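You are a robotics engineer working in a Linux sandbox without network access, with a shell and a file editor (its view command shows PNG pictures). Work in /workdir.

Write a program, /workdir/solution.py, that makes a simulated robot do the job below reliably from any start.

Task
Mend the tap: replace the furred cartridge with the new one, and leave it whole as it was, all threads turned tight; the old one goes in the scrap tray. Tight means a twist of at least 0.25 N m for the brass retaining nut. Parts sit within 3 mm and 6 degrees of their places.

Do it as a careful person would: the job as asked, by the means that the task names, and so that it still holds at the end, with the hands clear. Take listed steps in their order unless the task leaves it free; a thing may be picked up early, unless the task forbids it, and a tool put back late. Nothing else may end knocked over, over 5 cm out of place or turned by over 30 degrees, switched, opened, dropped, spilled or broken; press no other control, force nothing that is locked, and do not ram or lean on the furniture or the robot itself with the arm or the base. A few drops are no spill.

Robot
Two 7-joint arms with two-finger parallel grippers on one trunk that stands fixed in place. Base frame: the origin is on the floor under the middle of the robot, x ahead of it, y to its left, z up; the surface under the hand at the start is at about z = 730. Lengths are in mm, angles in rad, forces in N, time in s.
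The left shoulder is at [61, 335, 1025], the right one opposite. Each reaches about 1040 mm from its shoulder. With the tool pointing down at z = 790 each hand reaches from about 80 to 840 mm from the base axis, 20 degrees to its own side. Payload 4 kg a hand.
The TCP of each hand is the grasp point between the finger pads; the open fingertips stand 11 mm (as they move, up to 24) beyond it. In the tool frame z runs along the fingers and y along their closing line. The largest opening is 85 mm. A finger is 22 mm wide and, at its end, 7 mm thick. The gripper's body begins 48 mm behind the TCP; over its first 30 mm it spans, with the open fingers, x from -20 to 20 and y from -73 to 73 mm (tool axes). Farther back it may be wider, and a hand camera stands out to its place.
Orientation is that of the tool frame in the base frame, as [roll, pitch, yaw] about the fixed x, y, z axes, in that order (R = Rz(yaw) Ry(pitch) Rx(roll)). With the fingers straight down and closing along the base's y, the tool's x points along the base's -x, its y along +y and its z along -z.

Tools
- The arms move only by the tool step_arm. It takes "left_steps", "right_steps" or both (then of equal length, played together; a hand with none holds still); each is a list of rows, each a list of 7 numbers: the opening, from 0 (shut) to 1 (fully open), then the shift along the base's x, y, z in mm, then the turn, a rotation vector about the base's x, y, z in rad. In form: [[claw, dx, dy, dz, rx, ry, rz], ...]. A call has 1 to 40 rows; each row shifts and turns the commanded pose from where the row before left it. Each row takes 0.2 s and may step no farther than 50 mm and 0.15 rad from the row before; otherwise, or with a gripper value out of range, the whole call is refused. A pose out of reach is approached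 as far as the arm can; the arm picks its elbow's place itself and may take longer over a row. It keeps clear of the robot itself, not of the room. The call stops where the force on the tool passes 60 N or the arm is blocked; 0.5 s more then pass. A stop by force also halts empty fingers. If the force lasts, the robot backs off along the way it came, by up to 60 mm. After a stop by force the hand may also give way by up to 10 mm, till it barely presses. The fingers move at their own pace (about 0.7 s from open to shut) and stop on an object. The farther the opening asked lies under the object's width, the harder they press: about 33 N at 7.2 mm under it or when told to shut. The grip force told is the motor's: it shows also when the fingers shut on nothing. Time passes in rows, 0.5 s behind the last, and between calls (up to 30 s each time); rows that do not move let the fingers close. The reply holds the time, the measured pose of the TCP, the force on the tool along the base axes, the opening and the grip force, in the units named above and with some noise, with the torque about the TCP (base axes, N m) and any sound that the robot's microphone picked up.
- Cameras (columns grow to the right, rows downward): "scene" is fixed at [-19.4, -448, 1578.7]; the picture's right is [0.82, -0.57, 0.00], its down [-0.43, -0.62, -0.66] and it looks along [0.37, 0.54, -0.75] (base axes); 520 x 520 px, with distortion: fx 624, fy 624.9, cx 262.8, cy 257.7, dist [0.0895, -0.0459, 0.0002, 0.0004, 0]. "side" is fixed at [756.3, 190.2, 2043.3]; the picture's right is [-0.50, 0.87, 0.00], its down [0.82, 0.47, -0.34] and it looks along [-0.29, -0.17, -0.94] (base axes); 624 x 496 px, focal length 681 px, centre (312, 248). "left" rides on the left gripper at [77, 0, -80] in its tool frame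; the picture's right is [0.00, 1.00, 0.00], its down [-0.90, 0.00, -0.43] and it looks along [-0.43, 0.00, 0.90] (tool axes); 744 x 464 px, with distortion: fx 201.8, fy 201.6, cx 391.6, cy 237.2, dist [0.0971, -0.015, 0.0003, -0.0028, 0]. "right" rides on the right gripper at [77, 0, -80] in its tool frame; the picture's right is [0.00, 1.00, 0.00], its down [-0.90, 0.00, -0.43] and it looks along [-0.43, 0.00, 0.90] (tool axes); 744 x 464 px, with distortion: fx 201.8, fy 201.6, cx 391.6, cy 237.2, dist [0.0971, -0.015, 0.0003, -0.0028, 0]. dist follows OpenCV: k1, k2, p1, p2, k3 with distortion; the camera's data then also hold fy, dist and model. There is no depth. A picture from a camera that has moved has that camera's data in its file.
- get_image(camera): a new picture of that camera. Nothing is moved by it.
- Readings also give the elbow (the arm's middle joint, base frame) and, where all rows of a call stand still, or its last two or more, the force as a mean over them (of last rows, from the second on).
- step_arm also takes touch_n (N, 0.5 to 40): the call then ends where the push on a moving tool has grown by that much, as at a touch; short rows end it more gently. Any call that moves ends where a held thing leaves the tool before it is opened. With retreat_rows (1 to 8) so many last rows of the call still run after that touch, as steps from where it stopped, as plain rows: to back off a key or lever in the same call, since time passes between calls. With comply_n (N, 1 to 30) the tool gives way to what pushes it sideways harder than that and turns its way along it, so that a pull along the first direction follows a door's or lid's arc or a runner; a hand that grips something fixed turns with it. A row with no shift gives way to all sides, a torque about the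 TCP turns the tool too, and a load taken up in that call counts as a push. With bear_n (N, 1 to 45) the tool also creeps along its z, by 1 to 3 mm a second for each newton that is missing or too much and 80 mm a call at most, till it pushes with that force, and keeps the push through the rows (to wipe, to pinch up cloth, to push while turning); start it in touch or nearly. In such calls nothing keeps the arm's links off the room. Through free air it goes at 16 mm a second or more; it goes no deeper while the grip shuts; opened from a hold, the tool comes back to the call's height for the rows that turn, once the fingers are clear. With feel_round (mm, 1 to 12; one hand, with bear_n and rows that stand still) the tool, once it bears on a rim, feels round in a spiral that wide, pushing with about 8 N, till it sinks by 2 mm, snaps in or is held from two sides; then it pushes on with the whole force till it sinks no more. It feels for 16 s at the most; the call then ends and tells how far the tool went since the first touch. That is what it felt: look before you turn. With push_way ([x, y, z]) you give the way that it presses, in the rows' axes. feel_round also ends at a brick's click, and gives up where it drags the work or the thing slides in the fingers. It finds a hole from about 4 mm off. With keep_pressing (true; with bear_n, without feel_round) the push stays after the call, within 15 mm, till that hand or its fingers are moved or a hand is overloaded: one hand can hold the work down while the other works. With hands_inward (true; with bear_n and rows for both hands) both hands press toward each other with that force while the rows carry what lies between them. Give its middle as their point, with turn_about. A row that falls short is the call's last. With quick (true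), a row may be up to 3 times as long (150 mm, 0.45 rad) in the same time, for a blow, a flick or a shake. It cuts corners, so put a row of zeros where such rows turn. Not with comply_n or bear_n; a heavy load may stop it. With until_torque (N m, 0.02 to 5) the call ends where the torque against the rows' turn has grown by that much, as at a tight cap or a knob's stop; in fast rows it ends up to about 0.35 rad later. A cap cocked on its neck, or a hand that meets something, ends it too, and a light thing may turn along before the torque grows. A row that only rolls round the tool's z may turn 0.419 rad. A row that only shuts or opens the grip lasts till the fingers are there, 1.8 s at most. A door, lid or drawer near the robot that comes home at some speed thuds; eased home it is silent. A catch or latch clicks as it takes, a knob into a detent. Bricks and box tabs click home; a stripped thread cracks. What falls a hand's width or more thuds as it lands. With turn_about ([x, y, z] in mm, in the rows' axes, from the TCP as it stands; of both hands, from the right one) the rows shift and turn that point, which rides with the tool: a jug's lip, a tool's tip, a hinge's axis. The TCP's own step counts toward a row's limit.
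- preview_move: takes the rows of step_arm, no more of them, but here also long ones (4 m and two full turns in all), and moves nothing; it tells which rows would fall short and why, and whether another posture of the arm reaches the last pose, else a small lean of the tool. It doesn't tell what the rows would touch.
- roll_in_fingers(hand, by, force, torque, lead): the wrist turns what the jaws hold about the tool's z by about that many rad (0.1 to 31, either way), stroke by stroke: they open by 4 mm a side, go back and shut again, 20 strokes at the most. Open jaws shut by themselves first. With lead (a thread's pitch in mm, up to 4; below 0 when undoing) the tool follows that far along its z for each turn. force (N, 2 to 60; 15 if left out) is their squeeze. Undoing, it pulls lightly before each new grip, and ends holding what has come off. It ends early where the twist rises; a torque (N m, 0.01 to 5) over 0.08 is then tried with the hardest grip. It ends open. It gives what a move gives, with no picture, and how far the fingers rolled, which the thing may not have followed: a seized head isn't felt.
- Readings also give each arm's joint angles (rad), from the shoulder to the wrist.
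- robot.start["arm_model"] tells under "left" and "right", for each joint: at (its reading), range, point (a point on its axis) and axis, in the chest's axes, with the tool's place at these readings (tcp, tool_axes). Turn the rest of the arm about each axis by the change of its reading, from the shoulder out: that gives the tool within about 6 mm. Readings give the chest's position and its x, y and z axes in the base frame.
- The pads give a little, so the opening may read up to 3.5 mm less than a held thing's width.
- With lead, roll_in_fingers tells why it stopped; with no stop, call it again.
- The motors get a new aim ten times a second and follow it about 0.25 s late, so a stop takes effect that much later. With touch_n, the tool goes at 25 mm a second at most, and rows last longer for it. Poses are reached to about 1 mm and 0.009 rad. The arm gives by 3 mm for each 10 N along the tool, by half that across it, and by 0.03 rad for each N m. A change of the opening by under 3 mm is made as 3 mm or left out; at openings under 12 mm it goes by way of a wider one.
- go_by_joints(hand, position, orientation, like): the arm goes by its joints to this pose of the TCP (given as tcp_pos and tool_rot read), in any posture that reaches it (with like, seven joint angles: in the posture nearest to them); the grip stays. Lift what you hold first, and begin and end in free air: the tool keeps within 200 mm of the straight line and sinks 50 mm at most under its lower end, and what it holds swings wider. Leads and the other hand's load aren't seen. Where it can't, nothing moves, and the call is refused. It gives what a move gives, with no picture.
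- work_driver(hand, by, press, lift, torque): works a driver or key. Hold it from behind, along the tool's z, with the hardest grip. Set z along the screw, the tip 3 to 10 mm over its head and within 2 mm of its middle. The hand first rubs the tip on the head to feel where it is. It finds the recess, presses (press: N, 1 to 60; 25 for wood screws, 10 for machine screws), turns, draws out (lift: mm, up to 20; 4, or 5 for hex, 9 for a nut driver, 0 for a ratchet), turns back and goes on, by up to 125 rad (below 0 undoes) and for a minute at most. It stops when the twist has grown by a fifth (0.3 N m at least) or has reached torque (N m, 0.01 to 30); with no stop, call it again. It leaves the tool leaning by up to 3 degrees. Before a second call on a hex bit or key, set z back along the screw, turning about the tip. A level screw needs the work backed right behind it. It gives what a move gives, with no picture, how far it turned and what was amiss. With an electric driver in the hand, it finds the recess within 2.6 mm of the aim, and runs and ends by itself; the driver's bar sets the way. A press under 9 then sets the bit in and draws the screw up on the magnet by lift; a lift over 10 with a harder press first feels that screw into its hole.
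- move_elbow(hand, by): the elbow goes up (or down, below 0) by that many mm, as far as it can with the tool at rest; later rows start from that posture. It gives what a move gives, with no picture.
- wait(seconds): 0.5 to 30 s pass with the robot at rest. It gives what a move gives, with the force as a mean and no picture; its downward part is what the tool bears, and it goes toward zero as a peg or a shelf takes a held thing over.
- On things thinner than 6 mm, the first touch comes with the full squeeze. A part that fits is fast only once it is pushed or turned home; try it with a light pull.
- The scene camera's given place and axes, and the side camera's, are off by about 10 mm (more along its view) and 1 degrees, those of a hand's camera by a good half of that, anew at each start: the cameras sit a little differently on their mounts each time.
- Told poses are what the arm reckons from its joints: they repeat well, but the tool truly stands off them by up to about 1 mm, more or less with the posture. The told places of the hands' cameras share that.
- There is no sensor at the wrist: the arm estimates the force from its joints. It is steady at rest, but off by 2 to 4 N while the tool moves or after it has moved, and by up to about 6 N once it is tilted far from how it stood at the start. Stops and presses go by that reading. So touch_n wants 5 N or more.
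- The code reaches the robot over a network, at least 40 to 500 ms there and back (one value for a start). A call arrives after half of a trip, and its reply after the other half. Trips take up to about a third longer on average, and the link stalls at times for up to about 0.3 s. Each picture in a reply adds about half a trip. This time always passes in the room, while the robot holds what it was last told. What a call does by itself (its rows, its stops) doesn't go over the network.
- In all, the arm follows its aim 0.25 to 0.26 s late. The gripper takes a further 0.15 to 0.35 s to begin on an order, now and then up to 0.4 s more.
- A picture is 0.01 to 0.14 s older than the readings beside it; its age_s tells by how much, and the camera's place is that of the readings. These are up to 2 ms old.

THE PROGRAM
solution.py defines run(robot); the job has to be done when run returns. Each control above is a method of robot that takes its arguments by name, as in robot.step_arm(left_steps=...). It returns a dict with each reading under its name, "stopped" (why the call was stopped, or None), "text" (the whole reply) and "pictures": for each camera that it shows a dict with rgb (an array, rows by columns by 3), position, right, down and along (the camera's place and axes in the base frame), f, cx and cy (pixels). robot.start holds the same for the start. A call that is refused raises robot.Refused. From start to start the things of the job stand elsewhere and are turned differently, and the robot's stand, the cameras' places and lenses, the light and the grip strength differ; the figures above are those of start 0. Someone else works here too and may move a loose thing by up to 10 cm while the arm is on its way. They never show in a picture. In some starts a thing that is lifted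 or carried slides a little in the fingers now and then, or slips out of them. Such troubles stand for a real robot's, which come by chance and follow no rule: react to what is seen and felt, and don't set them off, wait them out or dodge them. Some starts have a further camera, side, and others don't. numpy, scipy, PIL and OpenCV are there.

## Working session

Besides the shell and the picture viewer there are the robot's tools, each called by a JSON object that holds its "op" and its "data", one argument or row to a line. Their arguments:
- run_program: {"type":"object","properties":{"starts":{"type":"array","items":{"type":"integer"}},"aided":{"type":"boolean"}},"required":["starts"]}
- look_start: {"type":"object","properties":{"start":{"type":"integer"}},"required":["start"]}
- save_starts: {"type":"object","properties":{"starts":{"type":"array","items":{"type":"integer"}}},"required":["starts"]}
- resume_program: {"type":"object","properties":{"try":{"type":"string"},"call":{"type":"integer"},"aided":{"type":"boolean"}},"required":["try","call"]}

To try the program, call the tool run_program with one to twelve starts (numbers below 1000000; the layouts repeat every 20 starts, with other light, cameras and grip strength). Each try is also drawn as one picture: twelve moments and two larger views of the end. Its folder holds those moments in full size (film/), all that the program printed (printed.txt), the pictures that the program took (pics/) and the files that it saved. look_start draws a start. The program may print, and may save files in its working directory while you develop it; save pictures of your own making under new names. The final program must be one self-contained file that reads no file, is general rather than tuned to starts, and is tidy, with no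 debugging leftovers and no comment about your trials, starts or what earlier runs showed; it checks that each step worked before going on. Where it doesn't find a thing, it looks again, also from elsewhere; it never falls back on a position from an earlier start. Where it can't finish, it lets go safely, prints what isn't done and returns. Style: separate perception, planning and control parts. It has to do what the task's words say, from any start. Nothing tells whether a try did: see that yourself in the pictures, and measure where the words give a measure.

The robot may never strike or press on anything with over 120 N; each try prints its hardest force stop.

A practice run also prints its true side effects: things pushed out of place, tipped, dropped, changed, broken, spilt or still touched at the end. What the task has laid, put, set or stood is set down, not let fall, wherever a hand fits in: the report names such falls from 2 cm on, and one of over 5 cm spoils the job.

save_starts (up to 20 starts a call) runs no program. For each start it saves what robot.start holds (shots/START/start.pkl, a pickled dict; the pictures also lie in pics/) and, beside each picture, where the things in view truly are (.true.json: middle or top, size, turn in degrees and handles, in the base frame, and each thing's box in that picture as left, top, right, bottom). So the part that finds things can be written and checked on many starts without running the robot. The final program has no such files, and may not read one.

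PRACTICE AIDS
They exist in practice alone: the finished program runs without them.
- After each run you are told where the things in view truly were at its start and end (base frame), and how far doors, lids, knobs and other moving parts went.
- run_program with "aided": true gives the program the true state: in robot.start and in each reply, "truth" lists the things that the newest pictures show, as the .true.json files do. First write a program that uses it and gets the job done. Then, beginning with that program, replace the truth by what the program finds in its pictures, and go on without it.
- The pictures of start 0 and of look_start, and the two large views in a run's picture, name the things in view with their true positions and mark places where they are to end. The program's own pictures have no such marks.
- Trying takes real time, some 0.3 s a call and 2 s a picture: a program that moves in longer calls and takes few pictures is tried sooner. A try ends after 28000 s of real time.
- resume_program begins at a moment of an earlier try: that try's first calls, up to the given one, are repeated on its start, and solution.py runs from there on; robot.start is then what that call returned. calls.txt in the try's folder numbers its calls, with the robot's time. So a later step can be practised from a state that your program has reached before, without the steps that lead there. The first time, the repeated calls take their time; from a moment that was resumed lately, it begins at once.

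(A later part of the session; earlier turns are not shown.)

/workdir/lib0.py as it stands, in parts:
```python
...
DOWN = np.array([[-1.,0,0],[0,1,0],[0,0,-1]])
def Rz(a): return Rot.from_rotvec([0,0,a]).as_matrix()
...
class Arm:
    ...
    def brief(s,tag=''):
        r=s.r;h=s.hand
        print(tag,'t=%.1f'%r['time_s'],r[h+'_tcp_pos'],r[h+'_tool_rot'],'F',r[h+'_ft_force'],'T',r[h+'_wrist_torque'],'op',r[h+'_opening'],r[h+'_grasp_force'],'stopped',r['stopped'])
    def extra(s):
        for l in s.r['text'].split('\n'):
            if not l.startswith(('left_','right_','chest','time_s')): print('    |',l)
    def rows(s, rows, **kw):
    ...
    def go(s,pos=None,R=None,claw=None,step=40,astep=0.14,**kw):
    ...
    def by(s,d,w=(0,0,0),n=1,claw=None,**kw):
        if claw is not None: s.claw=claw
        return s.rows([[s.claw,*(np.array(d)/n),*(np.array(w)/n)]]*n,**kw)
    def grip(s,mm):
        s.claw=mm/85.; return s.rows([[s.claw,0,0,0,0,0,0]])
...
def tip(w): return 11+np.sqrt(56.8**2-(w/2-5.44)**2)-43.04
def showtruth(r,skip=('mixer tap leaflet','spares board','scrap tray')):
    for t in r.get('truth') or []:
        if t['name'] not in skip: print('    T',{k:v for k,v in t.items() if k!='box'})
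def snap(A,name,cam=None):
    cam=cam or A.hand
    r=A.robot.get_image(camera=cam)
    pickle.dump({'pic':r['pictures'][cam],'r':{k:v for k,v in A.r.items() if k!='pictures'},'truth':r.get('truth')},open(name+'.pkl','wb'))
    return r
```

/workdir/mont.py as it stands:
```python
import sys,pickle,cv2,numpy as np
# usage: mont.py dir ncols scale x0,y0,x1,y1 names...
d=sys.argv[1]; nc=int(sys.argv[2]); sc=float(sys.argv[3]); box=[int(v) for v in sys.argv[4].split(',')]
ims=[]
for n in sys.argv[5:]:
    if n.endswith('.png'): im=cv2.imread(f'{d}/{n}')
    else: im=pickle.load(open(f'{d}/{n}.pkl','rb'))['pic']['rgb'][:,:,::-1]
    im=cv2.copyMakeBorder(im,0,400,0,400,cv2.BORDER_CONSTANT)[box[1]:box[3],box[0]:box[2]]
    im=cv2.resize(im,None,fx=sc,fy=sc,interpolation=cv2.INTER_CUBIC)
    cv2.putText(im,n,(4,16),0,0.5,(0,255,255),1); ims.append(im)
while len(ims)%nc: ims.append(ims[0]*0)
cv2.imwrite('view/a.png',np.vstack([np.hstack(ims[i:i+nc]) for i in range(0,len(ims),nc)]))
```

View /workdir/view/a.png

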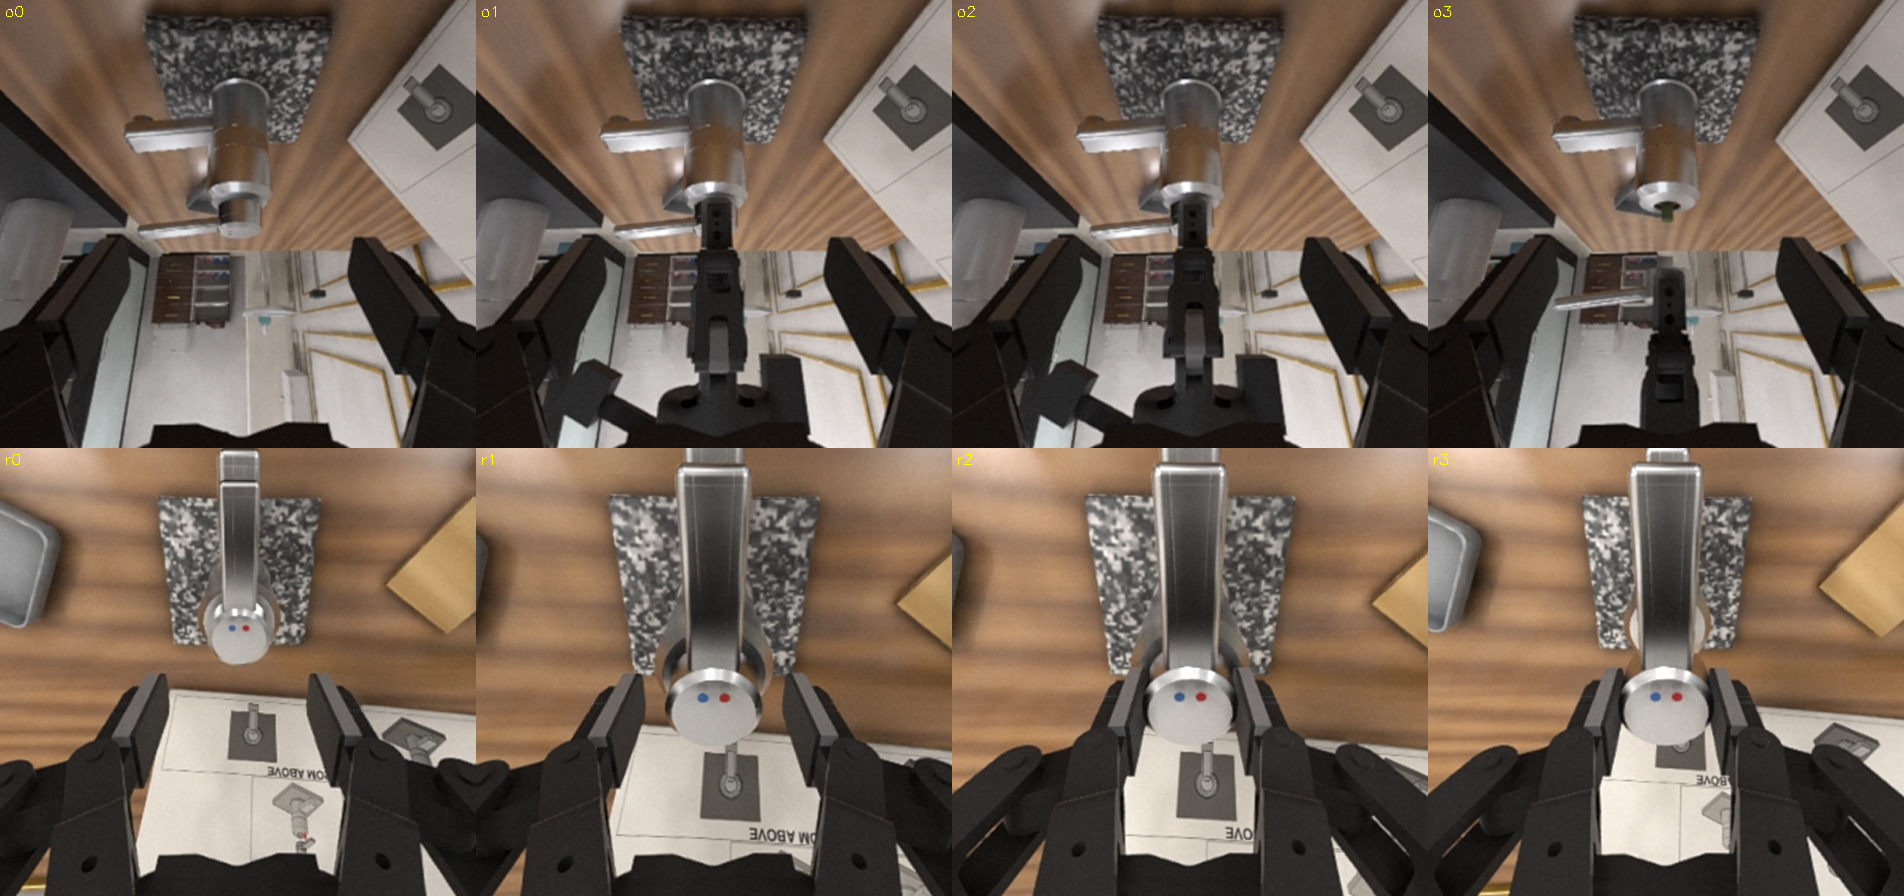

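```bash
cd /workdir && tail -4 runs/003_start0/calls.txt && cat > solution.py <<'EOF'
import sys; sys.path.insert(0,'/workdir')
from lib0 import *
def run(robot):
    L=Arm(robot,'left'); A=Arm(robot,'right'); A.claw=0
    ax=np.array([431,-20.])
    A.go([300,-140,950]); A.go([300,-140,765]); A.brief()
    A.by([0,0,-15],n=5,touch_n=6); A.brief('touch'); A.extra()
    A.grip(60); A.brief(); A.by([0,0,60],n=3); showtruth(snap(A,'r0'))
    A.go([300,-140,950]);A.go([*ax,950],claw=1); snap(A,'r1')
    A.go([*ax,862],step=20); A.brief(); snap(A,'r2')
    A.grip(0); A.brief(); A.extra(); snap(L,'o2')
    for i in range(4):
        A.by([0,0,3],n=2); A.brief('pull'); A.extra()
    A.by([0,0,60],n=4); A.brief(); showtruth(snap(A,'r3')); showtruth(snap(L,'o3'))
EOF
```

```text
17 16.6 s step_arm
18 17.8 s step_arm
19 17.8 s get_image
20 17.9 s get_image
```

{"op": "resume_program", "data": {
  "try": "003_start0",
  "call": 18,
  "aided": true
}}

```text
start 0: the program ran to its end; ended at 39 s after 20 calls; force stops 0; side effects: mt dome is still touched; picture: runs/004_start0/film.png
truly, at the start (base frame, mm): new cartridge middle [309.0, 232.0, 747.0], turned 56.0 degrees; chrome dome cover middle [431.0, -20.0, 845.0], turned -90.0 degrees; chrome tap lever middle [400.0, -20.0, 881.0], turned -90.0 degrees; scrap tray top [407.0, -274.0, 734.0], turned -119.0 degrees; scrap tray middle [407.0, -274.0, 744.0], turned -119.0 degrees; mixer tap body middle [415.0, -20.0, 783.0], turned -90.0 degrees; spares board middle [427.0, 207.0, 734.0], turned -126.0 degrees; mixer tap leaflet middle [694.0, 91.0, 863.0], turned -95.0 degrees
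truly, at the end (base frame, mm): new cartridge middle [309.0, 232.0, 747.0], turned 56.0 degrees; red limiter ring middle [431.0, -20.0, 855.0], turned -90.0 degrees; brass retaining nut middle [431.0, -20.0, 838.0], turned -90.0 degrees; chrome dome cover middle [431.0, -20.0, 917.0], turned -90.0 degrees; chrome tap lever middle [269.0, -139.0, 743.0], turned -90.0 degrees; furred cartridge middle [431.0, -20.0, 841.0], turned -90.0 degrees; scrap tray top [407.0, -274.0, 734.0], turned -119.0 degrees; mixer tap body middle [415.0, -20.0, 783.0], turned -90.0 degrees; spares board middle [427.0, 207.0, 734.0], turned -126.0 degrees; mixer tap leaflet middle [694.0, 91.0, 863.0], turned -95.0 degrees; scrap tray middle [407.0, -274.0, 744.0], turned -119.0 degrees
1]
    | heard: pop
pull t=36.3 [431.0, -19.7, 871.8] [3.138, 0.002, -3.14] F [1.5, 2.8, -0.8] T [-0.29, 0.09, 0.01] op 58.1 32.6 stopped None
    | right joints allow a turn about the tool's z of: [6.283, -1.571]
pull t=37.2 [430.8, -19.7, 875.1] [3.138, 0.002, -3.14] F [1.6, 1.3, -0.2] T [-0.24, -0.04, -0.09] op 58.1 32.7 stopped None
    | right joints allow a turn about the tool's z of: [6.283, -1.571]
 t=38.7 [431.5, -19.7, 934.5] [3.138, 0.002, -3.14] F [-0.5, 0.8, 0.0] T [-0.13, -0.31, -0.08] op 58.1 33.5 stopped None
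    T {'name': 'new cartridge', 'centre': [309.0, 232.0, 747.0], 'size': [35.0, 35.0, 79.0], 'yaw': 56.0, 'tilt': 90, 'foot_top_z': [727.0, 768.0]}
    T {'name': 'red limiter ring', 'centre': [431.0, -20.0, 855.0], 'size': [32.0, 30.0, 9.0], 'yaw': -90.0, 'tilt': 0, 'foot_top_z': [851.0, 860.0]}
    T {'name': 'brass retaining nut', 'centre': [431.0, -20.0, 838.0], 'size': [50.0, 50.0, 25.0], 'yaw': -90.0, 'tilt': 0, 'foot_top_z': [826.0, 851.0]}
    T {'name': 'chrome dome cover', 'centre': [431.0, -20.0, 917.0], 'size': [58.0, 58.0, 45.0], 'yaw': -90.0, 'tilt': 0, 'foot_top_z': [894.0, 939.0]}
    T {'name': 'chrome tap lever', 'centre': [269.0, -139.0, 743.0], 'size': [38.0, 101.0, 26.0], 'yaw': -90.0, 'tilt': 0, 'foot_top_z': [730.0, 756.0]}
    T {'name': 'mixer tap body', 'centre': [415.0, -20.0, 783.0], 'size': [150.0, 182.0, 105.0], 'yaw': -90.0, 'tilt': 0, 'foot_top_z': [730.0, 835.0]}
    T {'name': 'new cartridge', 'centre': [309.0, 232.0, 747.0], 'size': [35.0, 35.0, 79.0], 'yaw': 56.0, 'tilt': 90, 'foot_top_z': [727.0, 768.0]}
    T {'name': 'red limiter ring', 'centre': [431.0, -20.0, 855.0], 'size': [32.0, 30.0, 9.0], 'yaw': -90.0, 'tilt': 0, 'foot_top_z': [851.0, 860.0]}
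    T {'name': 'brass retaining nut', 'centre': [431.0, -20.0, 838.0], 'size': [50.0, 50.0, 25.0], 'yaw': -90.0, 'tilt': 0, 'foot_top_z': [826.0, 851.0]}
    T {'name': 'chrome dome cover', 'centre': [431.0, -20.0, 917.0], 'size': [58.0, 58.0, 45.0], 'yaw': -90.0, 'tilt': 0, 'foot_top_z': [894.0, 939.0]}
    T {'name': 'chrome tap lever', 'centre': [269.0, -139.0, 743.0], 'size': [38.0, 101.0, 26.0], 'yaw': -90.0, 'tilt': 0, 'foot_top_z': [730.0, 756.0]}
    T {'name': 'furred cartridge', 'centre': [431.0, -20.0, 841.0], 'size': [35.0, 35.0, 79.0], 'yaw': -90.0, 'tilt': 0, 'foot_top_z': [802.0, 881.0]}
    T {'name': 'mixer tap body', 'centre': [415.0, -20.0, 783.0], 'size': [150.0, 182.0, 105.0], 'yaw': -90.0, 'tilt': 0, 'foot_top_z': [730.0, 835.0]}
```

```bash
cd /workdir && grep -v 'joints allow' runs/004_start0/printed.txt | head -22 | cut -c1-200; tail -4 runs/004_start0/calls.txt; python3 mont.py runs/004_start0 3 1.8 220,100,560,420 r0 r1 r2 o2 o3 r3
```

```text
 t=21.0 [299.6, -139.8, 765.1] [3.14, 0.002, 3.141] F [1.8, 2.6, -0.8] T [-0.33, 0.1, -0.18] op 37.8 33.2 stopped None
touch t=22.6 [300.6, -139.5, 756.2] [3.14, 0.0, 3.141] F [0.7, 1.1, -0.7] T [-0.18, -0.19, -0.2] op 37.8 32.9 stopped stopped in row 5 (right hand): the force on the tool changed by as much as was ask
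    | stopped in row 5 (right hand): the force on the tool changed by as much as was asked; the commanded pose now lies on the row's line, as far along as the tool got
 t=23.9 [300.7, -139.5, 756.2] [3.14, 0.0, 3.141] F [1.0, 1.1, -0.6] T [-0.21, -0.16, -0.19] op 60.5 0.1 stopped None
    T {'name': 'new cartridge', 'centre': [309.0, 232.0, 747.0], 'size': [35.0, 35.0, 79.0], 'yaw': 56.0, 'tilt': 90, 'foot_top_z': [727.0, 768.0]}
    T {'name': 'chrome dome cover', 'centre': [431.0, -20.0, 845.0], 'size': [58.0, 58.0, 45.0], 'yaw': -90.0, 'tilt': 0, 'foot_top_z': [822.0, 867.0]}
    T {'name': 'chrome tap lever', 'centre': [269.0, -139.0, 743.0], 'size': [38.0, 101.0, 26.0], 'yaw': -90.0, 'tilt': 0, 'foot_top_z': [730.0, 756.0]}
    T {'name': 'mixer tap body', 'centre': [415.0, -20.0, 783.0], 'size': [150.0, 182.0, 105.0], 'yaw': -90.0, 'tilt': 0, 'foot_top_z': [730.0, 835.0]}
 t=29.9 [430.7, -20.3, 862.5] [3.14, 0.0, 3.141] F [-1.7, 2.3, 0.6] T [-0.2, -0.38, 0.0] op 85.0 0.0 stopped None
 t=31.8 [431.0, -19.8, 862.4] [3.138, 0.002, -3.14] F [-1.3, 2.3, 0.1] T [-0.16, -0.31, 0.07] op 58.1 33.0 stopped None
pull t=32.9 [431.0, -19.8, 862.4] [3.138, 0.002, -3.14] F [-0.4, 3.7, -7.8] T [-0.12, -0.34, 0.1] op 58.1 32.1 stopped None
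pull t=34.6 [430.7, -20.4, 867.6] [3.138, 0.002, -3.14] F [1.0, 2.4, 0.0] T [-0.16, -0.12, -0.01] op 58.1 33.3 stopped None
    | heard: pop
pull t=36.3 [431.0, -19.7, 871.8] [3.138, 0.002, -3.14] F [1.5, 2.8, -0.8] T [-0.29, 0.09, 0.01] op 58.1 32.6 stopped None
pull t=37.2 [430.8, -19.7, 875.1] [3.138, 0.002, -3.14] F [1.6, 1.3, -0.2] T [-0.24, -0.04, -0.09] op 58.1 32.7 stopped None
 t=38.7 [431.5, -19.7, 934.5] [3.138, 0.002, -3.14] F [-0.5, 0.8, 0.0] T [-0.13, -0.31, -0.08] op 58.1 33.5 stopped None
    T {'name': 'new cartridge', 'centre': [309.0, 232.0, 747.0], 'size': [35.0, 35.0, 79.0], 'yaw': 56.0, 'tilt': 90, 'foot_top_z': [727.0, 768.0]}
    T {'name': 'red limiter ring', 'centre': [431.0, -20.0, 855.0], 'size': [32.0, 30.0, 9.0], 'yaw': -90.0, 'tilt': 0, 'foot_top_z': [851.0, 860.0]}
    T {'name': 'brass retaining nut', 'centre': [431.0, -20.0, 838.0], 'size': [50.0, 50.0, 25.0], 'yaw': -90.0, 'tilt': 0, 'foot_top_z': [826.0, 851.0]}
    T {'name': 'chrome dome cover', 'centre': [431.0, -20.0, 917.0], 'size': [58.0, 58.0, 45.0], 'yaw': -90.0, 'tilt': 0, 'foot_top_z': [894.0, 939.0]}
    T {'name': 'chrome tap lever', 'centre': [269.0, -139.0, 743.0], 'size': [38.0, 101.0, 26.0], 'yaw': -90.0, 'tilt': 0, 'foot_top_z': [730.0, 756.0]}
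    T {'name': 'mixer tap body', 'centre': [415.0, -20.0, 783.0], 'size': [150.0, 182.0, 105.0], 'yaw': -90.0, 'tilt': 0, 'foot_top_z': [730.0, 835.0]}
35 37.2 s step_arm
36 38.7 s step_arm
37 38.8 s get_image
38 38.9 s get_image
```

View /workdir/view/a.png

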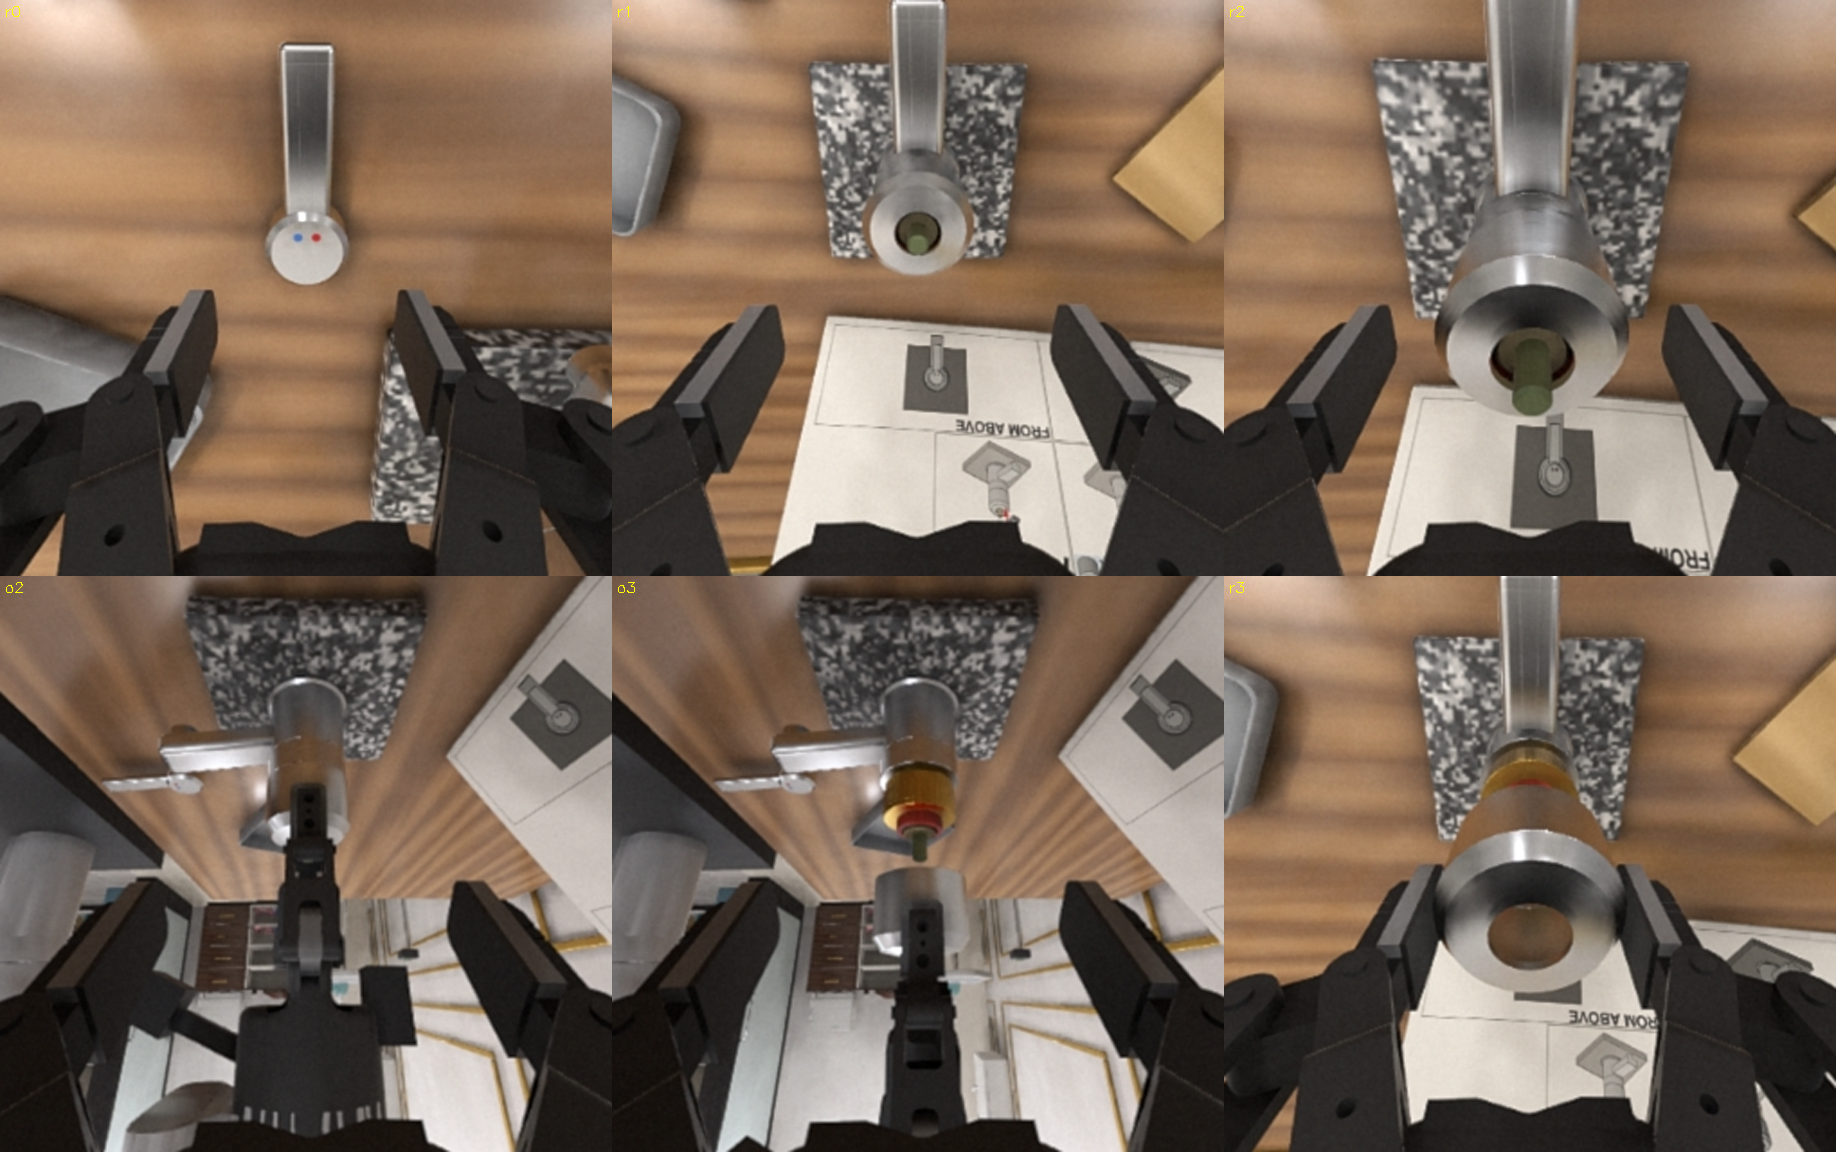

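```bash
cd /workdir && python3 - <<'EOF'
s=open('lib0.py').read()
s=s.replace("if not l.startswith(('left_','right_','chest','time_s')):","if not l.startswith(('left_','right_','chest','time_s')) and 'joints allow' not in l:")
s=s.replace("def showtruth(r,skip=('mixer tap leaflet','spares board','scrap tray')):\n    for t in r.get('truth') or []:\n        if t['name'] not in skip: print('    T',{k:v for k,v in t.items() if k!='box'})",
"def showtruth(r,skip=('mixer tap leaflet','spares board','scrap tray','mixer tap body')):\n    for t in r.get('truth') or []:\n        if t['name'] not in skip: print('    T',*[v for k,v in t.items() if k!='box'])")
s=s.replace("'stopped',r['stopped'])","'stopped',(r['stopped'] or '')[:60])")
open('lib0.py','w').write(s)
EOF
cat > solution.py <<'EOF'
import sys; sys.path.insert(0,'/workdir')
from lib0 import *
def run(robot):
    L=Arm(robot,'left'); A=Arm(robot,'right'); A.claw=0
    ax=np.array([431,-20.])
    A.go([240,-250,950]); A.go([240,-250,779]); A.brief()
    A.by([0,0,-15],n=5,touch_n=6); A.brief('touch')
    A.grip(85); A.brief(); A.by([0,0,60],n=3); snap(A,'r0')
    A.go([240,-250,950]);A.go([*ax,950],claw=1); 
    A.go([*ax,880],step=20); A.brief(); snap(A,'r1')
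    A.go([*ax,880],Rz(np.pi/2)@DOWN); snap(A,'r2')
    A.go([*ax,880],Rz(-np.pi/2)@DOWN); A.brief(); A.extra(); snap(A,'r3')
    A.go([*ax,880],DOWN,claw=50/85); 
    A.go([*ax,876.5]); 
    A.grip(0); A.brief(); A.extra(); snap(L,'o2'); snap(A,'r4')
    for i in range(3):
        A.by([0,0,3],n=2); A.brief('pull'); A.extra()
    A.by([0,0,50],n=4); A.brief(); showtruth(snap(A,'r5'))
    A.go([240,-340,950]); A.go([240,-340,764]); A.brief()
    A.by([0,0,-15],n=5,touch_n=6); A.brief('touch')
    A.grip(60); A.brief(); A.by([0,0,40],n=3); snap(A,'r6')
    A.go([240,-340,950]);A.go([*ax,950],claw=70/85); 
    A.go([*ax,856],step=20); A.brief(); snap(A,'r7')
    A.r=robot.roll_in_fingers(hand='right',by=-20,force=40,lead=-1.5); A.brief('roll'); A.extra(); print([k for k in A.r])
    showtruth(snap(A,'r8'))
EOF
```

```text
(no output)
```

{"op": "resume_program", "data": {
  "try": "004_start0",
  "call": 36,
  "aided": true
}}

```text
start 0: the program ran to its end; ended at 159 s after 36 calls; force stops 0; side effects: none; picture: runs/005_start0/film.png
truly, at the start (base frame, mm): new cartridge middle [309.0, 232.0, 747.0], turned 56.0 degrees; chrome dome cover middle [431.0, -20.0, 845.0], turned -90.0 degrees; chrome tap lever middle [400.0, -20.0, 881.0], turned -90.0 degrees; scrap tray top [407.0, -274.0, 734.0], turned -119.0 degrees; scrap tray middle [407.0, -274.0, 744.0], turned -119.0 degrees; mixer tap body middle [415.0, -20.0, 783.0], turned -90.0 degrees; spares board middle [427.0, 207.0, 734.0], turned -126.0 degrees; mixer tap leaflet middle [694.0, 91.0, 863.0], turned -95.0 degrees
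truly, at the end (base frame, mm): new cartridge middle [309.0, 232.0, 747.0], turned 56.0 degrees; red limiter ring middle [241.0, -340.0, 734.0], turned -90.0 degrees; brass retaining nut middle [431.0, -20.0, 842.0], turned -21.0 degrees; chrome dome cover middle [193.0, -329.0, 752.0], turned -70.0 degrees; chrome tap lever middle [269.0, -139.0, 743.0], turned -90.0 degrees; furred cartridge middle [431.0, -20.0, 841.0], turned -90.0 degrees; scrap tray top [407.0, -274.0, 734.0], turned -119.0 degrees; mixer tap body middle [415.0, -20.0, 783.0], turned -90.0 degrees; spares board middle [427.0, 207.0, 734.0], turned -126.0 degrees; mixer tap leaflet middle [694.0, 91.0, 863.0], turned -95.0 degrees; scrap tray middle [407.0, -274.0, 744.0], turned -119.0 degrees
stopped 
pull t=68.0 [431.0, -20.2, 882.0] [3.14, -0.003, -3.138] F [0.9, 0.2, 0.0] T [-0.2, -0.09, -0.06] op 31.6 32.5 stopped 
pull t=68.9 [431.0, -20.1, 886.1] [3.138, -0.003, -3.138] F [1.2, -0.8, 0.1] T [0.08, -0.02, -0.19] op 31.6 32.7 stopped 
 t=70.3 [430.9, -20.2, 935.3] [3.14, -0.003, -3.138] F [-1.5, 0.6, 0.9] T [0.01, -0.34, 0.03] op 31.6 32.8 stopped 
    T new cartridge [309.0, 232.0, 747.0] [35.0, 35.0, 79.0] 56.0 90 [727.0, 768.0]
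    T red limiter ring [431.0, -20.0, 914.0] [32.0, 30.0, 9.0] -90.0 0 [910.0, 919.0]
    T brass retaining nut [431.0, -20.0, 838.0] [50.0, 50.0, 25.0] -90.0 0 [826.0, 851.0]
    T chrome dome cover [193.0, -329.0, 752.0] [58.0, 58.0, 45.0] -70.0 180 [730.0, 775.0]
    T chrome tap lever [269.0, -139.0, 743.0] [38.0, 101.0, 26.0] -90.0 0 [730.0, 756.0]
    T furred cartridge [431.0, -20.0, 841.0] [35.0, 35.0, 79.0] -90.0 0 [802.0, 881.0]
 t=74.2 [240.4, -340.0, 867.3] [3.14, -0.002, -3.138] F [-0.5, 1.6, 1.5] T [0.1, -0.28, 0.0] op 31.6 32.3 stopped 
touch t=75.7 [241.2, -340.2, 862.2] [3.136, -0.009, 3.141] F [0.9, -0.6, 0.6] T [0.03, -0.32, -0.16] op 31.6 33.3 stopped 
 t=77.1 [241.2, -340.2, 862.2] [3.136, -0.009, 3.141] F [0.8, -0.4, 0.6] T [0.0, -0.31, -0.15] op 60.5 0.2 stopped 
 t=83.5 [431.9, -20.3, 856.2] [3.14, -0.007, -3.14] F [0.3, 0.8, 1.7] T [0.05, -0.18, -0.1] op 70.6 0.0 stopped 
roll t=158.6 [430.6, -19.5, 860.7] [-3.133, -0.003, -1.91] F [0.7, -0.1, 0.0] T [0.25, -0.11, 0.12] op 74.5 0.1 stopped 
    | fingers rolled: -13.788
    | strokes: 5
['stopped', 'text', 'time_s', 'left_tcp_pos', 'left_tool_rot', 'left_ft_force', 'left_mean force', 'left_wrist_torque', 'left_opening', 'left_grasp_force', 'left_joint angles', 'left_elbow', 'right_tcp_pos', 'right_tool_rot', 'right_ft_force', 'right_mean force', 'right_wrist_torque', 'right_opening', 'right_grasp_force', 'right_joint angles', 'right_elbow', 'chest position', 'chest axes', 'fingers rolled', 'strokes', 'truth', 'pictures']
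    T new cartridge [309.0, 232.0, 747.0] [35.0, 35.0, 79.0] 56.0 90 [727.0, 768.0]
    T red limiter ring [241.0, -340.0, 734.0] [32.0, 30.0, 9.0] -90.0 0 [730.0, 739.0]
    T brass retaining nut [431.0, -20.0, 842.0] [50.0, 50.0, 25.0] -21.0 0 [829.0, 854.0]
    T chrome dome cover [193.0, -329.0, 752.0] [58.0, 58.0, 45.0] -70.0 180 [730.0, 775.0]
    T chrome tap lever [269.0, -139.0, 743.0] [38.0, 101.0, 26.0] -90.0 0 [730.0, 756.0]
    T furred cartridge [431.0, -20.0, 841.0] [35.0, 35.0, 79.0] -90.0 0 [802.0, 881.0]
```

```bash
cd /workdir && head -14 runs/005_start0/printed.txt | cut -c1-250; tail -32 runs/005_start0/calls.txt | tr '\n' ';'; python3 mont.py runs/005_start0 4 2.2 290,200,500,380 r1 r2 r3 r4 r5 r6 r7 r8
```

```text
 t=43.7 [242.2, -248.5, 838.1] [-3.141, -0.005, -3.14] F [-0.6, 0.7, 0.3] T [-0.04, -0.33, -0.29] op 58.1 32.2 stopped 
touch t=44.9 [243.6, -248.0, 832.5] [3.14, -0.005, -3.14] F [-0.9, 1.7, 1.2] T [-0.08, -0.21, 0.0] op 58.1 32.6 stopped 
 t=46.0 [243.6, -247.9, 832.5] [-3.135, -0.011, -3.14] F [-0.9, 1.4, 2.0] T [0.09, -0.4, 0.0] op 84.6 0.1 stopped 
 t=51.8 [430.3, -20.2, 880.7] [-3.138, -0.009, -3.138] F [-0.6, 0.3, 0.7] T [0.18, -0.37, -0.15] op 84.6 0.0 stopped 
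 t=60.2 [432.1, -20.2, 879.3] [-3.133, 0.0, 1.567] F [-1.0, 1.3, 1.3] T [-0.21, -0.51, 0.05] op 84.6 0.1 stopped 
 t=65.9 [431.3, -20.1, 876.5] [3.14, -0.003, -3.138] F [0.7, 0.3, 2.0] T [0.02, -0.05, 0.0] op 31.6 32.6 stopped 
pull t=67.0 [431.2, -20.1, 879.6] [3.14, -0.003, -3.138] F [1.0, 0.2, 1.0] T [-0.07, 0.12, -0.29] op 31.6 32.7 stopped 
pull t=68.0 [431.0, -20.2, 882.0] [3.14, -0.003, -3.138] F [0.9, 0.2, 0.0] T [-0.2, -0.09, -0.06] op 31.6 32.5 stopped 
pull t=68.9 [431.0, -20.1, 886.1] [3.138, -0.003, -3.138] F [1.2, -0.8, 0.1] T [0.08, -0.02, -0.19] op 31.6 32.7 stopped 
 t=70.3 [430.9, -20.2, 935.3] [3.14, -0.003, -3.138] F [-1.5, 0.6, 0.9] T [0.01, -0.34, 0.03] op 31.6 32.8 stopped 
    T new cartridge [309.0, 232.0, 747.0] [35.0, 35.0, 79.0] 56.0 90 [727.0, 768.0]
    T red limiter ring [431.0, -20.0, 914.0] [32.0, 30.0, 9.0] -90.0 0 [910.0, 919.0]
    T brass retaining nut [431.0, -20.0, 838.0] [50.0, 50.0, 25.0] -90.0 0 [826.0, 851.0]
    T chrome dome cover [193.0, -329.0, 752.0] [58.0, 58.0, 45.0] -70.0 180 [730.0, 775.0]
41 47.2 s step_arm;42 47.2 s get_image;43 48.2 s step_arm;44 50.5 s step_arm;45 51.8 s step_arm;46 51.9 s get_image;47 55.0 s step_arm;48 55.0 s get_image;49 60.2 s step_arm;50 60.2 s get_image;51 63.3 s step_arm;52 64.1 s step_arm;53 65.9 s step_arm;54 66.0 s get_image;55 66.1 s get_image;56 67.0 s step_arm;57 68.0 s step_arm;58 68.9 s step_arm;59 70.3 s step_arm;60 70.3 s get_image;61 73.1 s step_arm;62 74.2 s step_arm;63 75.7 s step_arm;64 77.1 s step_arm;65 78.2 s step_arm;66 78.3 s get_image;67 79.2 s step_arm;68 82.0 s step_arm;69 83.5 s step_arm;70 83.6 s get_image;71 158.6 s roll_in_fingers;72 158.6 s get_image;
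```

View /workdir/view/a.png

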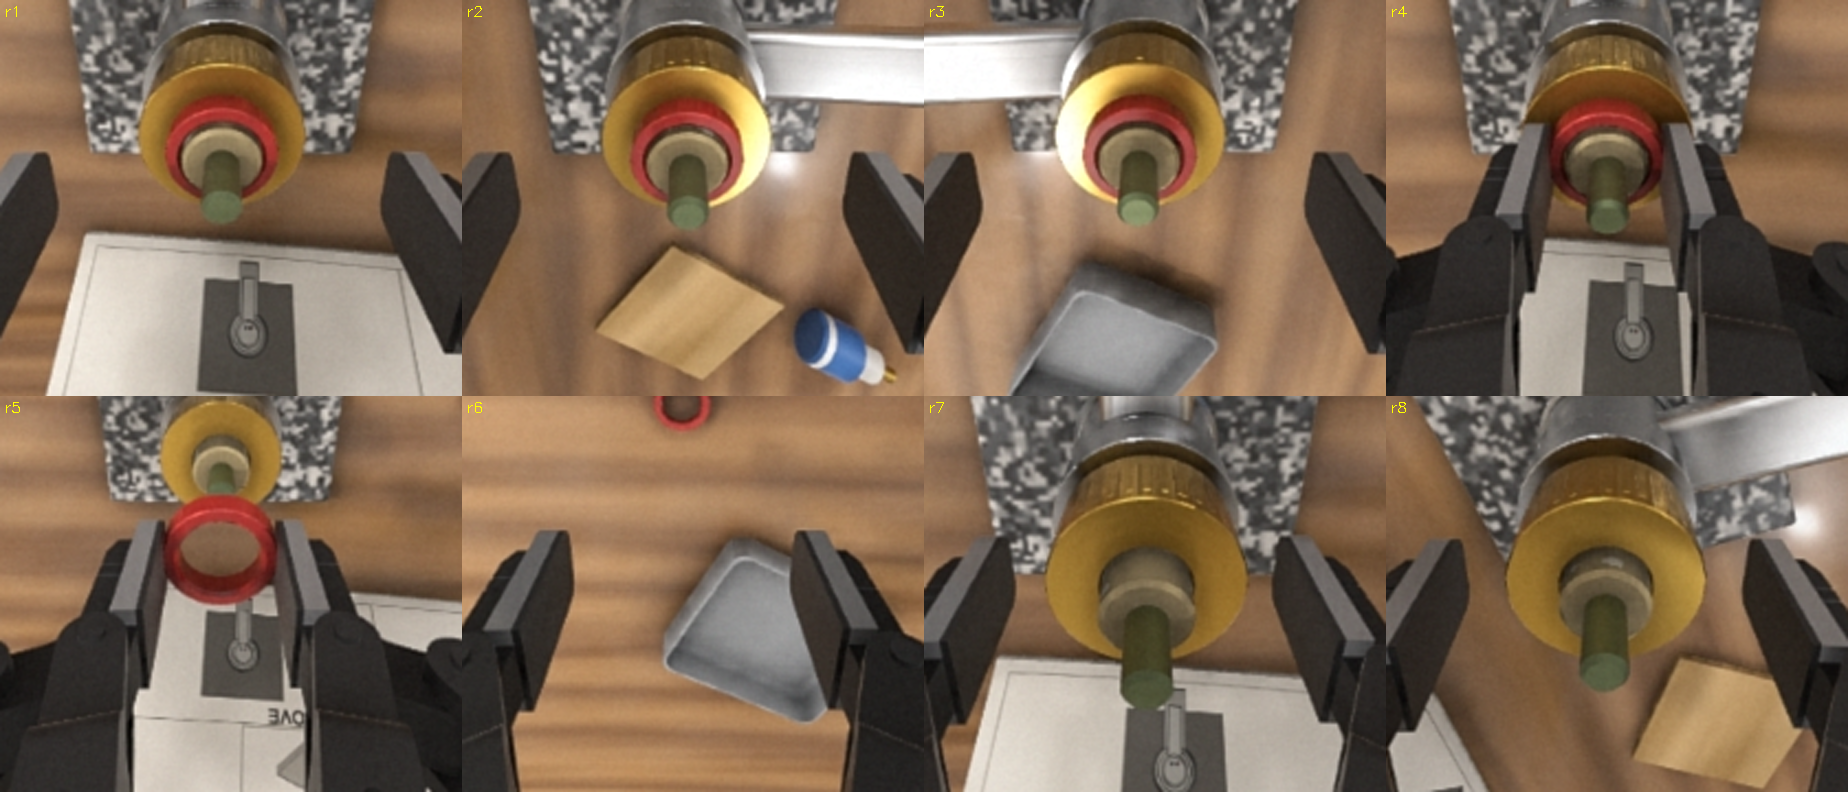

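```bash
cd /workdir && cat > solution.py <<'EOF'
import sys; sys.path.insert(0,'/workdir')
from lib0 import *
def run(robot):
    L=Arm(robot,'left'); A=Arm(robot,'right'); A.claw=74/85
    ax=np.array([431,-20.])
    for k in range(3):
        A.r=robot.roll_in_fingers(hand='right',by=-20,force=40,lead=-1.5); A.brief('roll'); A.extra()
        showtruth(A.r)
        if A.r['right_opening']<55: break
    A.claw=0
    snap(A,'r0'); snap(L,'o0')
    A.by([0,0,70],n=4); A.brief(); showtruth(snap(A,'r1')); showtruth(snap(L,'o1'))
    A.go([430,-150,950],DOWN);A.brief()
    A.go([430,-150,760]); A.brief(); A.extra()
    A.by([0,0,-15],n=5,touch_n=6); A.brief('touch')
    A.grip(75); A.brief(); A.by([0,0,60],n=3); showtruth(snap(A,'r2'))
    A.go([430,-150,950]);A.go([*ax,950],claw=1); 
    A.go([*ax,870],step=20); A.brief(); showtruth(snap(A,'r3'));showtruth(snap(L,'o3'))
EOF
```

```text
(no output)
```

{"op": "resume_program", "data": {
  "try": "005_start0",
  "call": 71,
  "aided": true
}}

```text
start 0: the program ran to its end; ended at 391 s after 19 calls; force stops 0; side effects: none; picture: runs/006_start0/film.png
truly, at the start (base frame, mm): new cartridge middle [309.0, 232.0, 747.0], turned 56.0 degrees; chrome dome cover middle [431.0, -20.0, 845.0], turned -90.0 degrees; chrome tap lever middle [400.0, -20.0, 881.0], turned -90.0 degrees; scrap tray top [407.0, -274.0, 734.0], turned -119.0 degrees; scrap tray middle [407.0, -274.0, 744.0], turned -119.0 degrees; mixer tap body middle [415.0, -20.0, 783.0], turned -90.0 degrees; spares board middle [427.0, 207.0, 734.0], turned -126.0 degrees; mixer tap leaflet middle [694.0, 91.0, 863.0], turned -95.0 degrees
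truly, at the end (base frame, mm): new cartridge middle [309.0, 232.0, 747.0], turned 56.0 degrees; red limiter ring middle [241.0, -340.0, 734.0], turned -90.0 degrees; brass retaining nut middle [431.0, -20.0, 843.0], turned -18.0 degrees; chrome dome cover middle [193.0, -329.0, 752.0], turned -70.0 degrees; chrome tap lever middle [269.0, -139.0, 743.0], turned -90.0 degrees; furred cartridge middle [431.0, -20.0, 841.0], turned -90.0 degrees; scrap tray top [407.0, -274.0, 734.0], turned -119.0 degrees; mixer tap body middle [415.0, -20.0, 783.0], turned -90.0 degrees; spares board middle [427.0, 207.0, 734.0], turned -126.0 degrees; mixer tap leaflet middle [694.0, 91.0, 863.0], turned -95.0 degrees; scrap tray middle [407.0, -274.0, 744.0], turned -119.0 degrees
    T chrome dome cover [193.0, -329.0, 752.0] [58.0, 58.0, 45.0] -70.0 180 [730.0, 775.0]
    T chrome tap lever [269.0, -139.0, 743.0] [38.0, 101.0, 26.0] -90.0 0 [730.0, 756.0]
    T furred cartridge [431.0, -20.0, 841.0] [35.0, 35.0, 79.0] -90.0 0 [802.0, 881.0]
 t=379.9 [429.1, -149.4, 949.4] [3.136, -0.002, 3.135] F [-0.6, -0.3, 2.1] T [0.01, -0.24, -0.09] op 0.0 26.5 stopped 
 t=381.5 [430.4, -150.2, 759.0] [3.14, -0.003, 3.137] F [-0.1, -1.3, 0.2] T [0.21, -0.2, -0.03] op 0.0 26.6 stopped 
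touch t=382.8 [429.7, -149.3, 754.0] [3.139, -0.002, 3.137] F [-0.2, -0.8, 1.7] T [0.19, -0.09, 0.02] op 0.0 26.7 stopped stopped in row 4 (right hand): the force on the tool changed
 t=384.3 [430.0, -150.4, 753.6] [3.139, -0.002, 3.137] F [-0.7, -0.9, 0.1] T [0.27, -0.47, 0.2] op 75.3 0.0 stopped 
    T new cartridge [309.0, 232.0, 747.0] [35.0, 35.0, 79.0] 56.0 90 [727.0, 768.0]
    T red limiter ring [241.0, -340.0, 734.0] [32.0, 30.0, 9.0] -90.0 0 [730.0, 739.0]
    T brass retaining nut [431.0, -20.0, 843.0] [50.0, 50.0, 25.0] -18.0 0 [830.0, 855.0]
    T chrome dome cover [193.0, -329.0, 752.0] [58.0, 58.0, 45.0] -70.0 180 [730.0, 775.0]
    T chrome tap lever [269.0, -139.0, 743.0] [38.0, 101.0, 26.0] -90.0 0 [730.0, 756.0]
    T furred cartridge [431.0, -20.0, 841.0] [35.0, 35.0, 79.0] -90.0 0 [802.0, 881.0]
 t=391.2 [430.3, -18.2, 870.2] [3.136, 0.0, 3.138] F [0.1, 0.7, 2.1] T [0.31, -0.24, -0.11] op 85.0 0.1 stopped 
    T new cartridge [309.0, 232.0, 747.0] [35.0, 35.0, 79.0] 56.0 90 [727.0, 768.0]
    T red limiter ring [241.0, -340.0, 734.0] [32.0, 30.0, 9.0] -90.0 0 [730.0, 739.0]
    T brass retaining nut [431.0, -20.0, 843.0] [50.0, 50.0, 25.0] -18.0 0 [830.0, 855.0]
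    T chrome dome cover [193.0, -329.0, 752.0] [58.0, 58.0, 45.0] -70.0 180 [730.0, 775.0]
    T chrome tap lever [269.0, -139.0, 743.0] [38.0, 101.0, 26.0] -90.0 0 [730.0, 756.0]
    T furred cartridge [431.0, -20.0, 841.0] [35.0, 35.0, 79.0] -90.0 0 [802.0, 881.0]
    T new cartridge [309.0, 232.0, 747.0] [35.0, 35.0, 79.0] 56.0 90 [727.0, 768.0]
    T red limiter ring [241.0, -340.0, 734.0] [32.0, 30.0, 9.0] -90.0 0 [730.0, 739.0]
    T brass retaining nut [431.0, -20.0, 843.0] [50.0, 50.0, 25.0] -18.0 0 [830.0, 855.0]
    T chrome dome cover [193.0, -329.0, 752.0] [58.0, 58.0, 45.0] -70.0 180 [730.0, 775.0]
    T chrome tap lever [269.0, -139.0, 743.0] [38.0, 101.0, 26.0] -90.0 0 [730.0, 756.0]
    T furred cartridge [431.0, -20.0, 841.0] [35.0, 35.0, 79.0] -90.0 0 [802.0, 881.0]
```

```bash
cd /workdir && grep -v -e 'new cart' -e 'red lim' -e chrome -e furred runs/006_start0/printed.txt | head -24 | cut -c1-300; tail -19 runs/006_start0/calls.txt | tr '\n' ';'
```

```text
roll t=224.6 [430.6, -19.0, 863.9] [3.133, 0.007, 1.824] F [1.5, 1.8, 0.9] T [-0.03, 0.13, -0.15] op 74.9 0.0 stopped 
    | fingers rolled: -7.906
    | strokes: 5
    T brass retaining nut [431.0, -20.0, 843.0] [50.0, 50.0, 25.0] -18.0 0 [830.0, 855.0]
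roll t=293.1 [430.8, -19.6, 867.6] [3.134, 0.007, 2.267] F [0.8, 0.4, -0.2] T [-0.03, -0.05, -0.14] op 73.7 0.2 stopped 
    | fingers rolled: -6.807
    | strokes: 8
    T brass retaining nut [431.0, -20.0, 843.0] [50.0, 50.0, 25.0] -18.0 0 [830.0, 855.0]
roll t=373.7 [430.6, -19.6, 870.3] [3.141, -0.012, -0.391] F [0.9, -0.4, 0.0] T [0.34, 0.1, -0.06] op 74.5 0.1 stopped it turns too hard, or the strokes slip, at about 0.74 N m
    | fingers rolled: -6.074
    | strokes: 8
    | stopped: it turns too hard, or the strokes slip, at about 0.74 N m
    T brass retaining nut [431.0, -20.0, 843.0] [50.0, 50.0, 25.0] -18.0 0 [830.0, 855.0]
 t=375.2 [431.3, -19.5, 941.1] [3.141, -0.012, -0.389] F [0.2, 0.3, -0.4] T [-0.09, -0.13, -0.13] op 0.0 26.8 stopped 
    T brass retaining nut [431.0, -20.0, 843.0] [50.0, 50.0, 25.0] -18.0 0 [830.0, 855.0]
    T brass retaining nut [431.0, -20.0, 843.0] [50.0, 50.0, 25.0] -18.0 0 [830.0, 855.0]
 t=379.9 [429.1, -149.4, 949.4] [3.136, -0.002, 3.135] F [-0.6, -0.3, 2.1] T [0.01, -0.24, -0.09] op 0.0 26.5 stopped 
 t=381.5 [430.4, -150.2, 759.0] [3.14, -0.003, 3.137] F [-0.1, -1.3, 0.2] T [0.21, -0.2, -0.03] op 0.0 26.6 stopped 
touch t=382.8 [429.7, -149.3, 754.0] [3.139, -0.002, 3.137] F [-0.2, -0.8, 1.7] T [0.19, -0.09, 0.02] op 0.0 26.7 stopped stopped in row 4 (right hand): the force on the tool changed
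 t=384.3 [430.0, -150.4, 753.6] [3.139, -0.002, 3.137] F [-0.7, -0.9, 0.1] T [0.27, -0.47, 0.2] op 75.3 0.0 stopped 
    T brass retaining nut [431.0, -20.0, 843.0] [50.0, 50.0, 25.0] -18.0 0 [830.0, 855.0]
 t=391.2 [430.3, -18.2, 870.2] [3.136, 0.0, 3.138] F [0.1, 0.7, 2.1] T [0.31, -0.24, -0.11] op 85.0 0.1 stopped 
    T brass retaining nut [431.0, -20.0, 843.0] [50.0, 50.0, 25.0] -18.0 0 [830.0, 855.0]
    T brass retaining nut [431.0, -20.0, 843.0] [50.0, 50.0, 25.0] -18.0 0 [830.0, 855.0]
72 224.6 s roll_in_fingers;73 293.1 s roll_in_fingers;74 373.7 s roll_in_fingers;75 373.7 s get_image;76 373.8 s get_image;77 375.2 s step_arm;78 375.2 s get_image;79 375.3 s get_image;80 379.9 s step_arm;81 381.5 s step_arm;82 382.8 s step_arm;83 384.3 s step_arm;84 385.6 s step_arm;85 385.7 s get_image;86 387.1 s step_arm;87 389.1 s step_arm;88 391.2 s step_arm;89 391.3 s get_image;90 391.4 s get_image;
```

```bash
cd /workdir && cat > solution.py <<'EOF'
import sys; sys.path.insert(0,'/workdir')
from lib0 import *
def nut(r):
    for t in r.get('truth') or []:
        if 'nut' in t['name']: print('     nut',t['centre'],t['yaw'],t['tilt'],t['foot_top_z'])
def run(robot):
    L=Arm(robot,'left'); A=Arm(robot,'right'); A.claw=70/85
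    ax=np.array([431,-20.])
    A.go([*ax,860],DOWN); A.brief(); print(A.r['text'].split('\n')[-3])
    A.grip(0); A.brief(); nut(A.r)
    for k in range(10):
        A.by([0,0,0.1],[0,0,0.3],n=3); A.brief('turn'); A.extra(); nut(A.r)
    snap(A,'r0'); snap(L,'o0')
    for k in range(5):
        A.by([0,0,2],n=2); A.brief('pull'); A.extra(); nut(A.r)
    snap(A,'r1'); snap(L,'o1')
EOF
```

```text
(no output)
```

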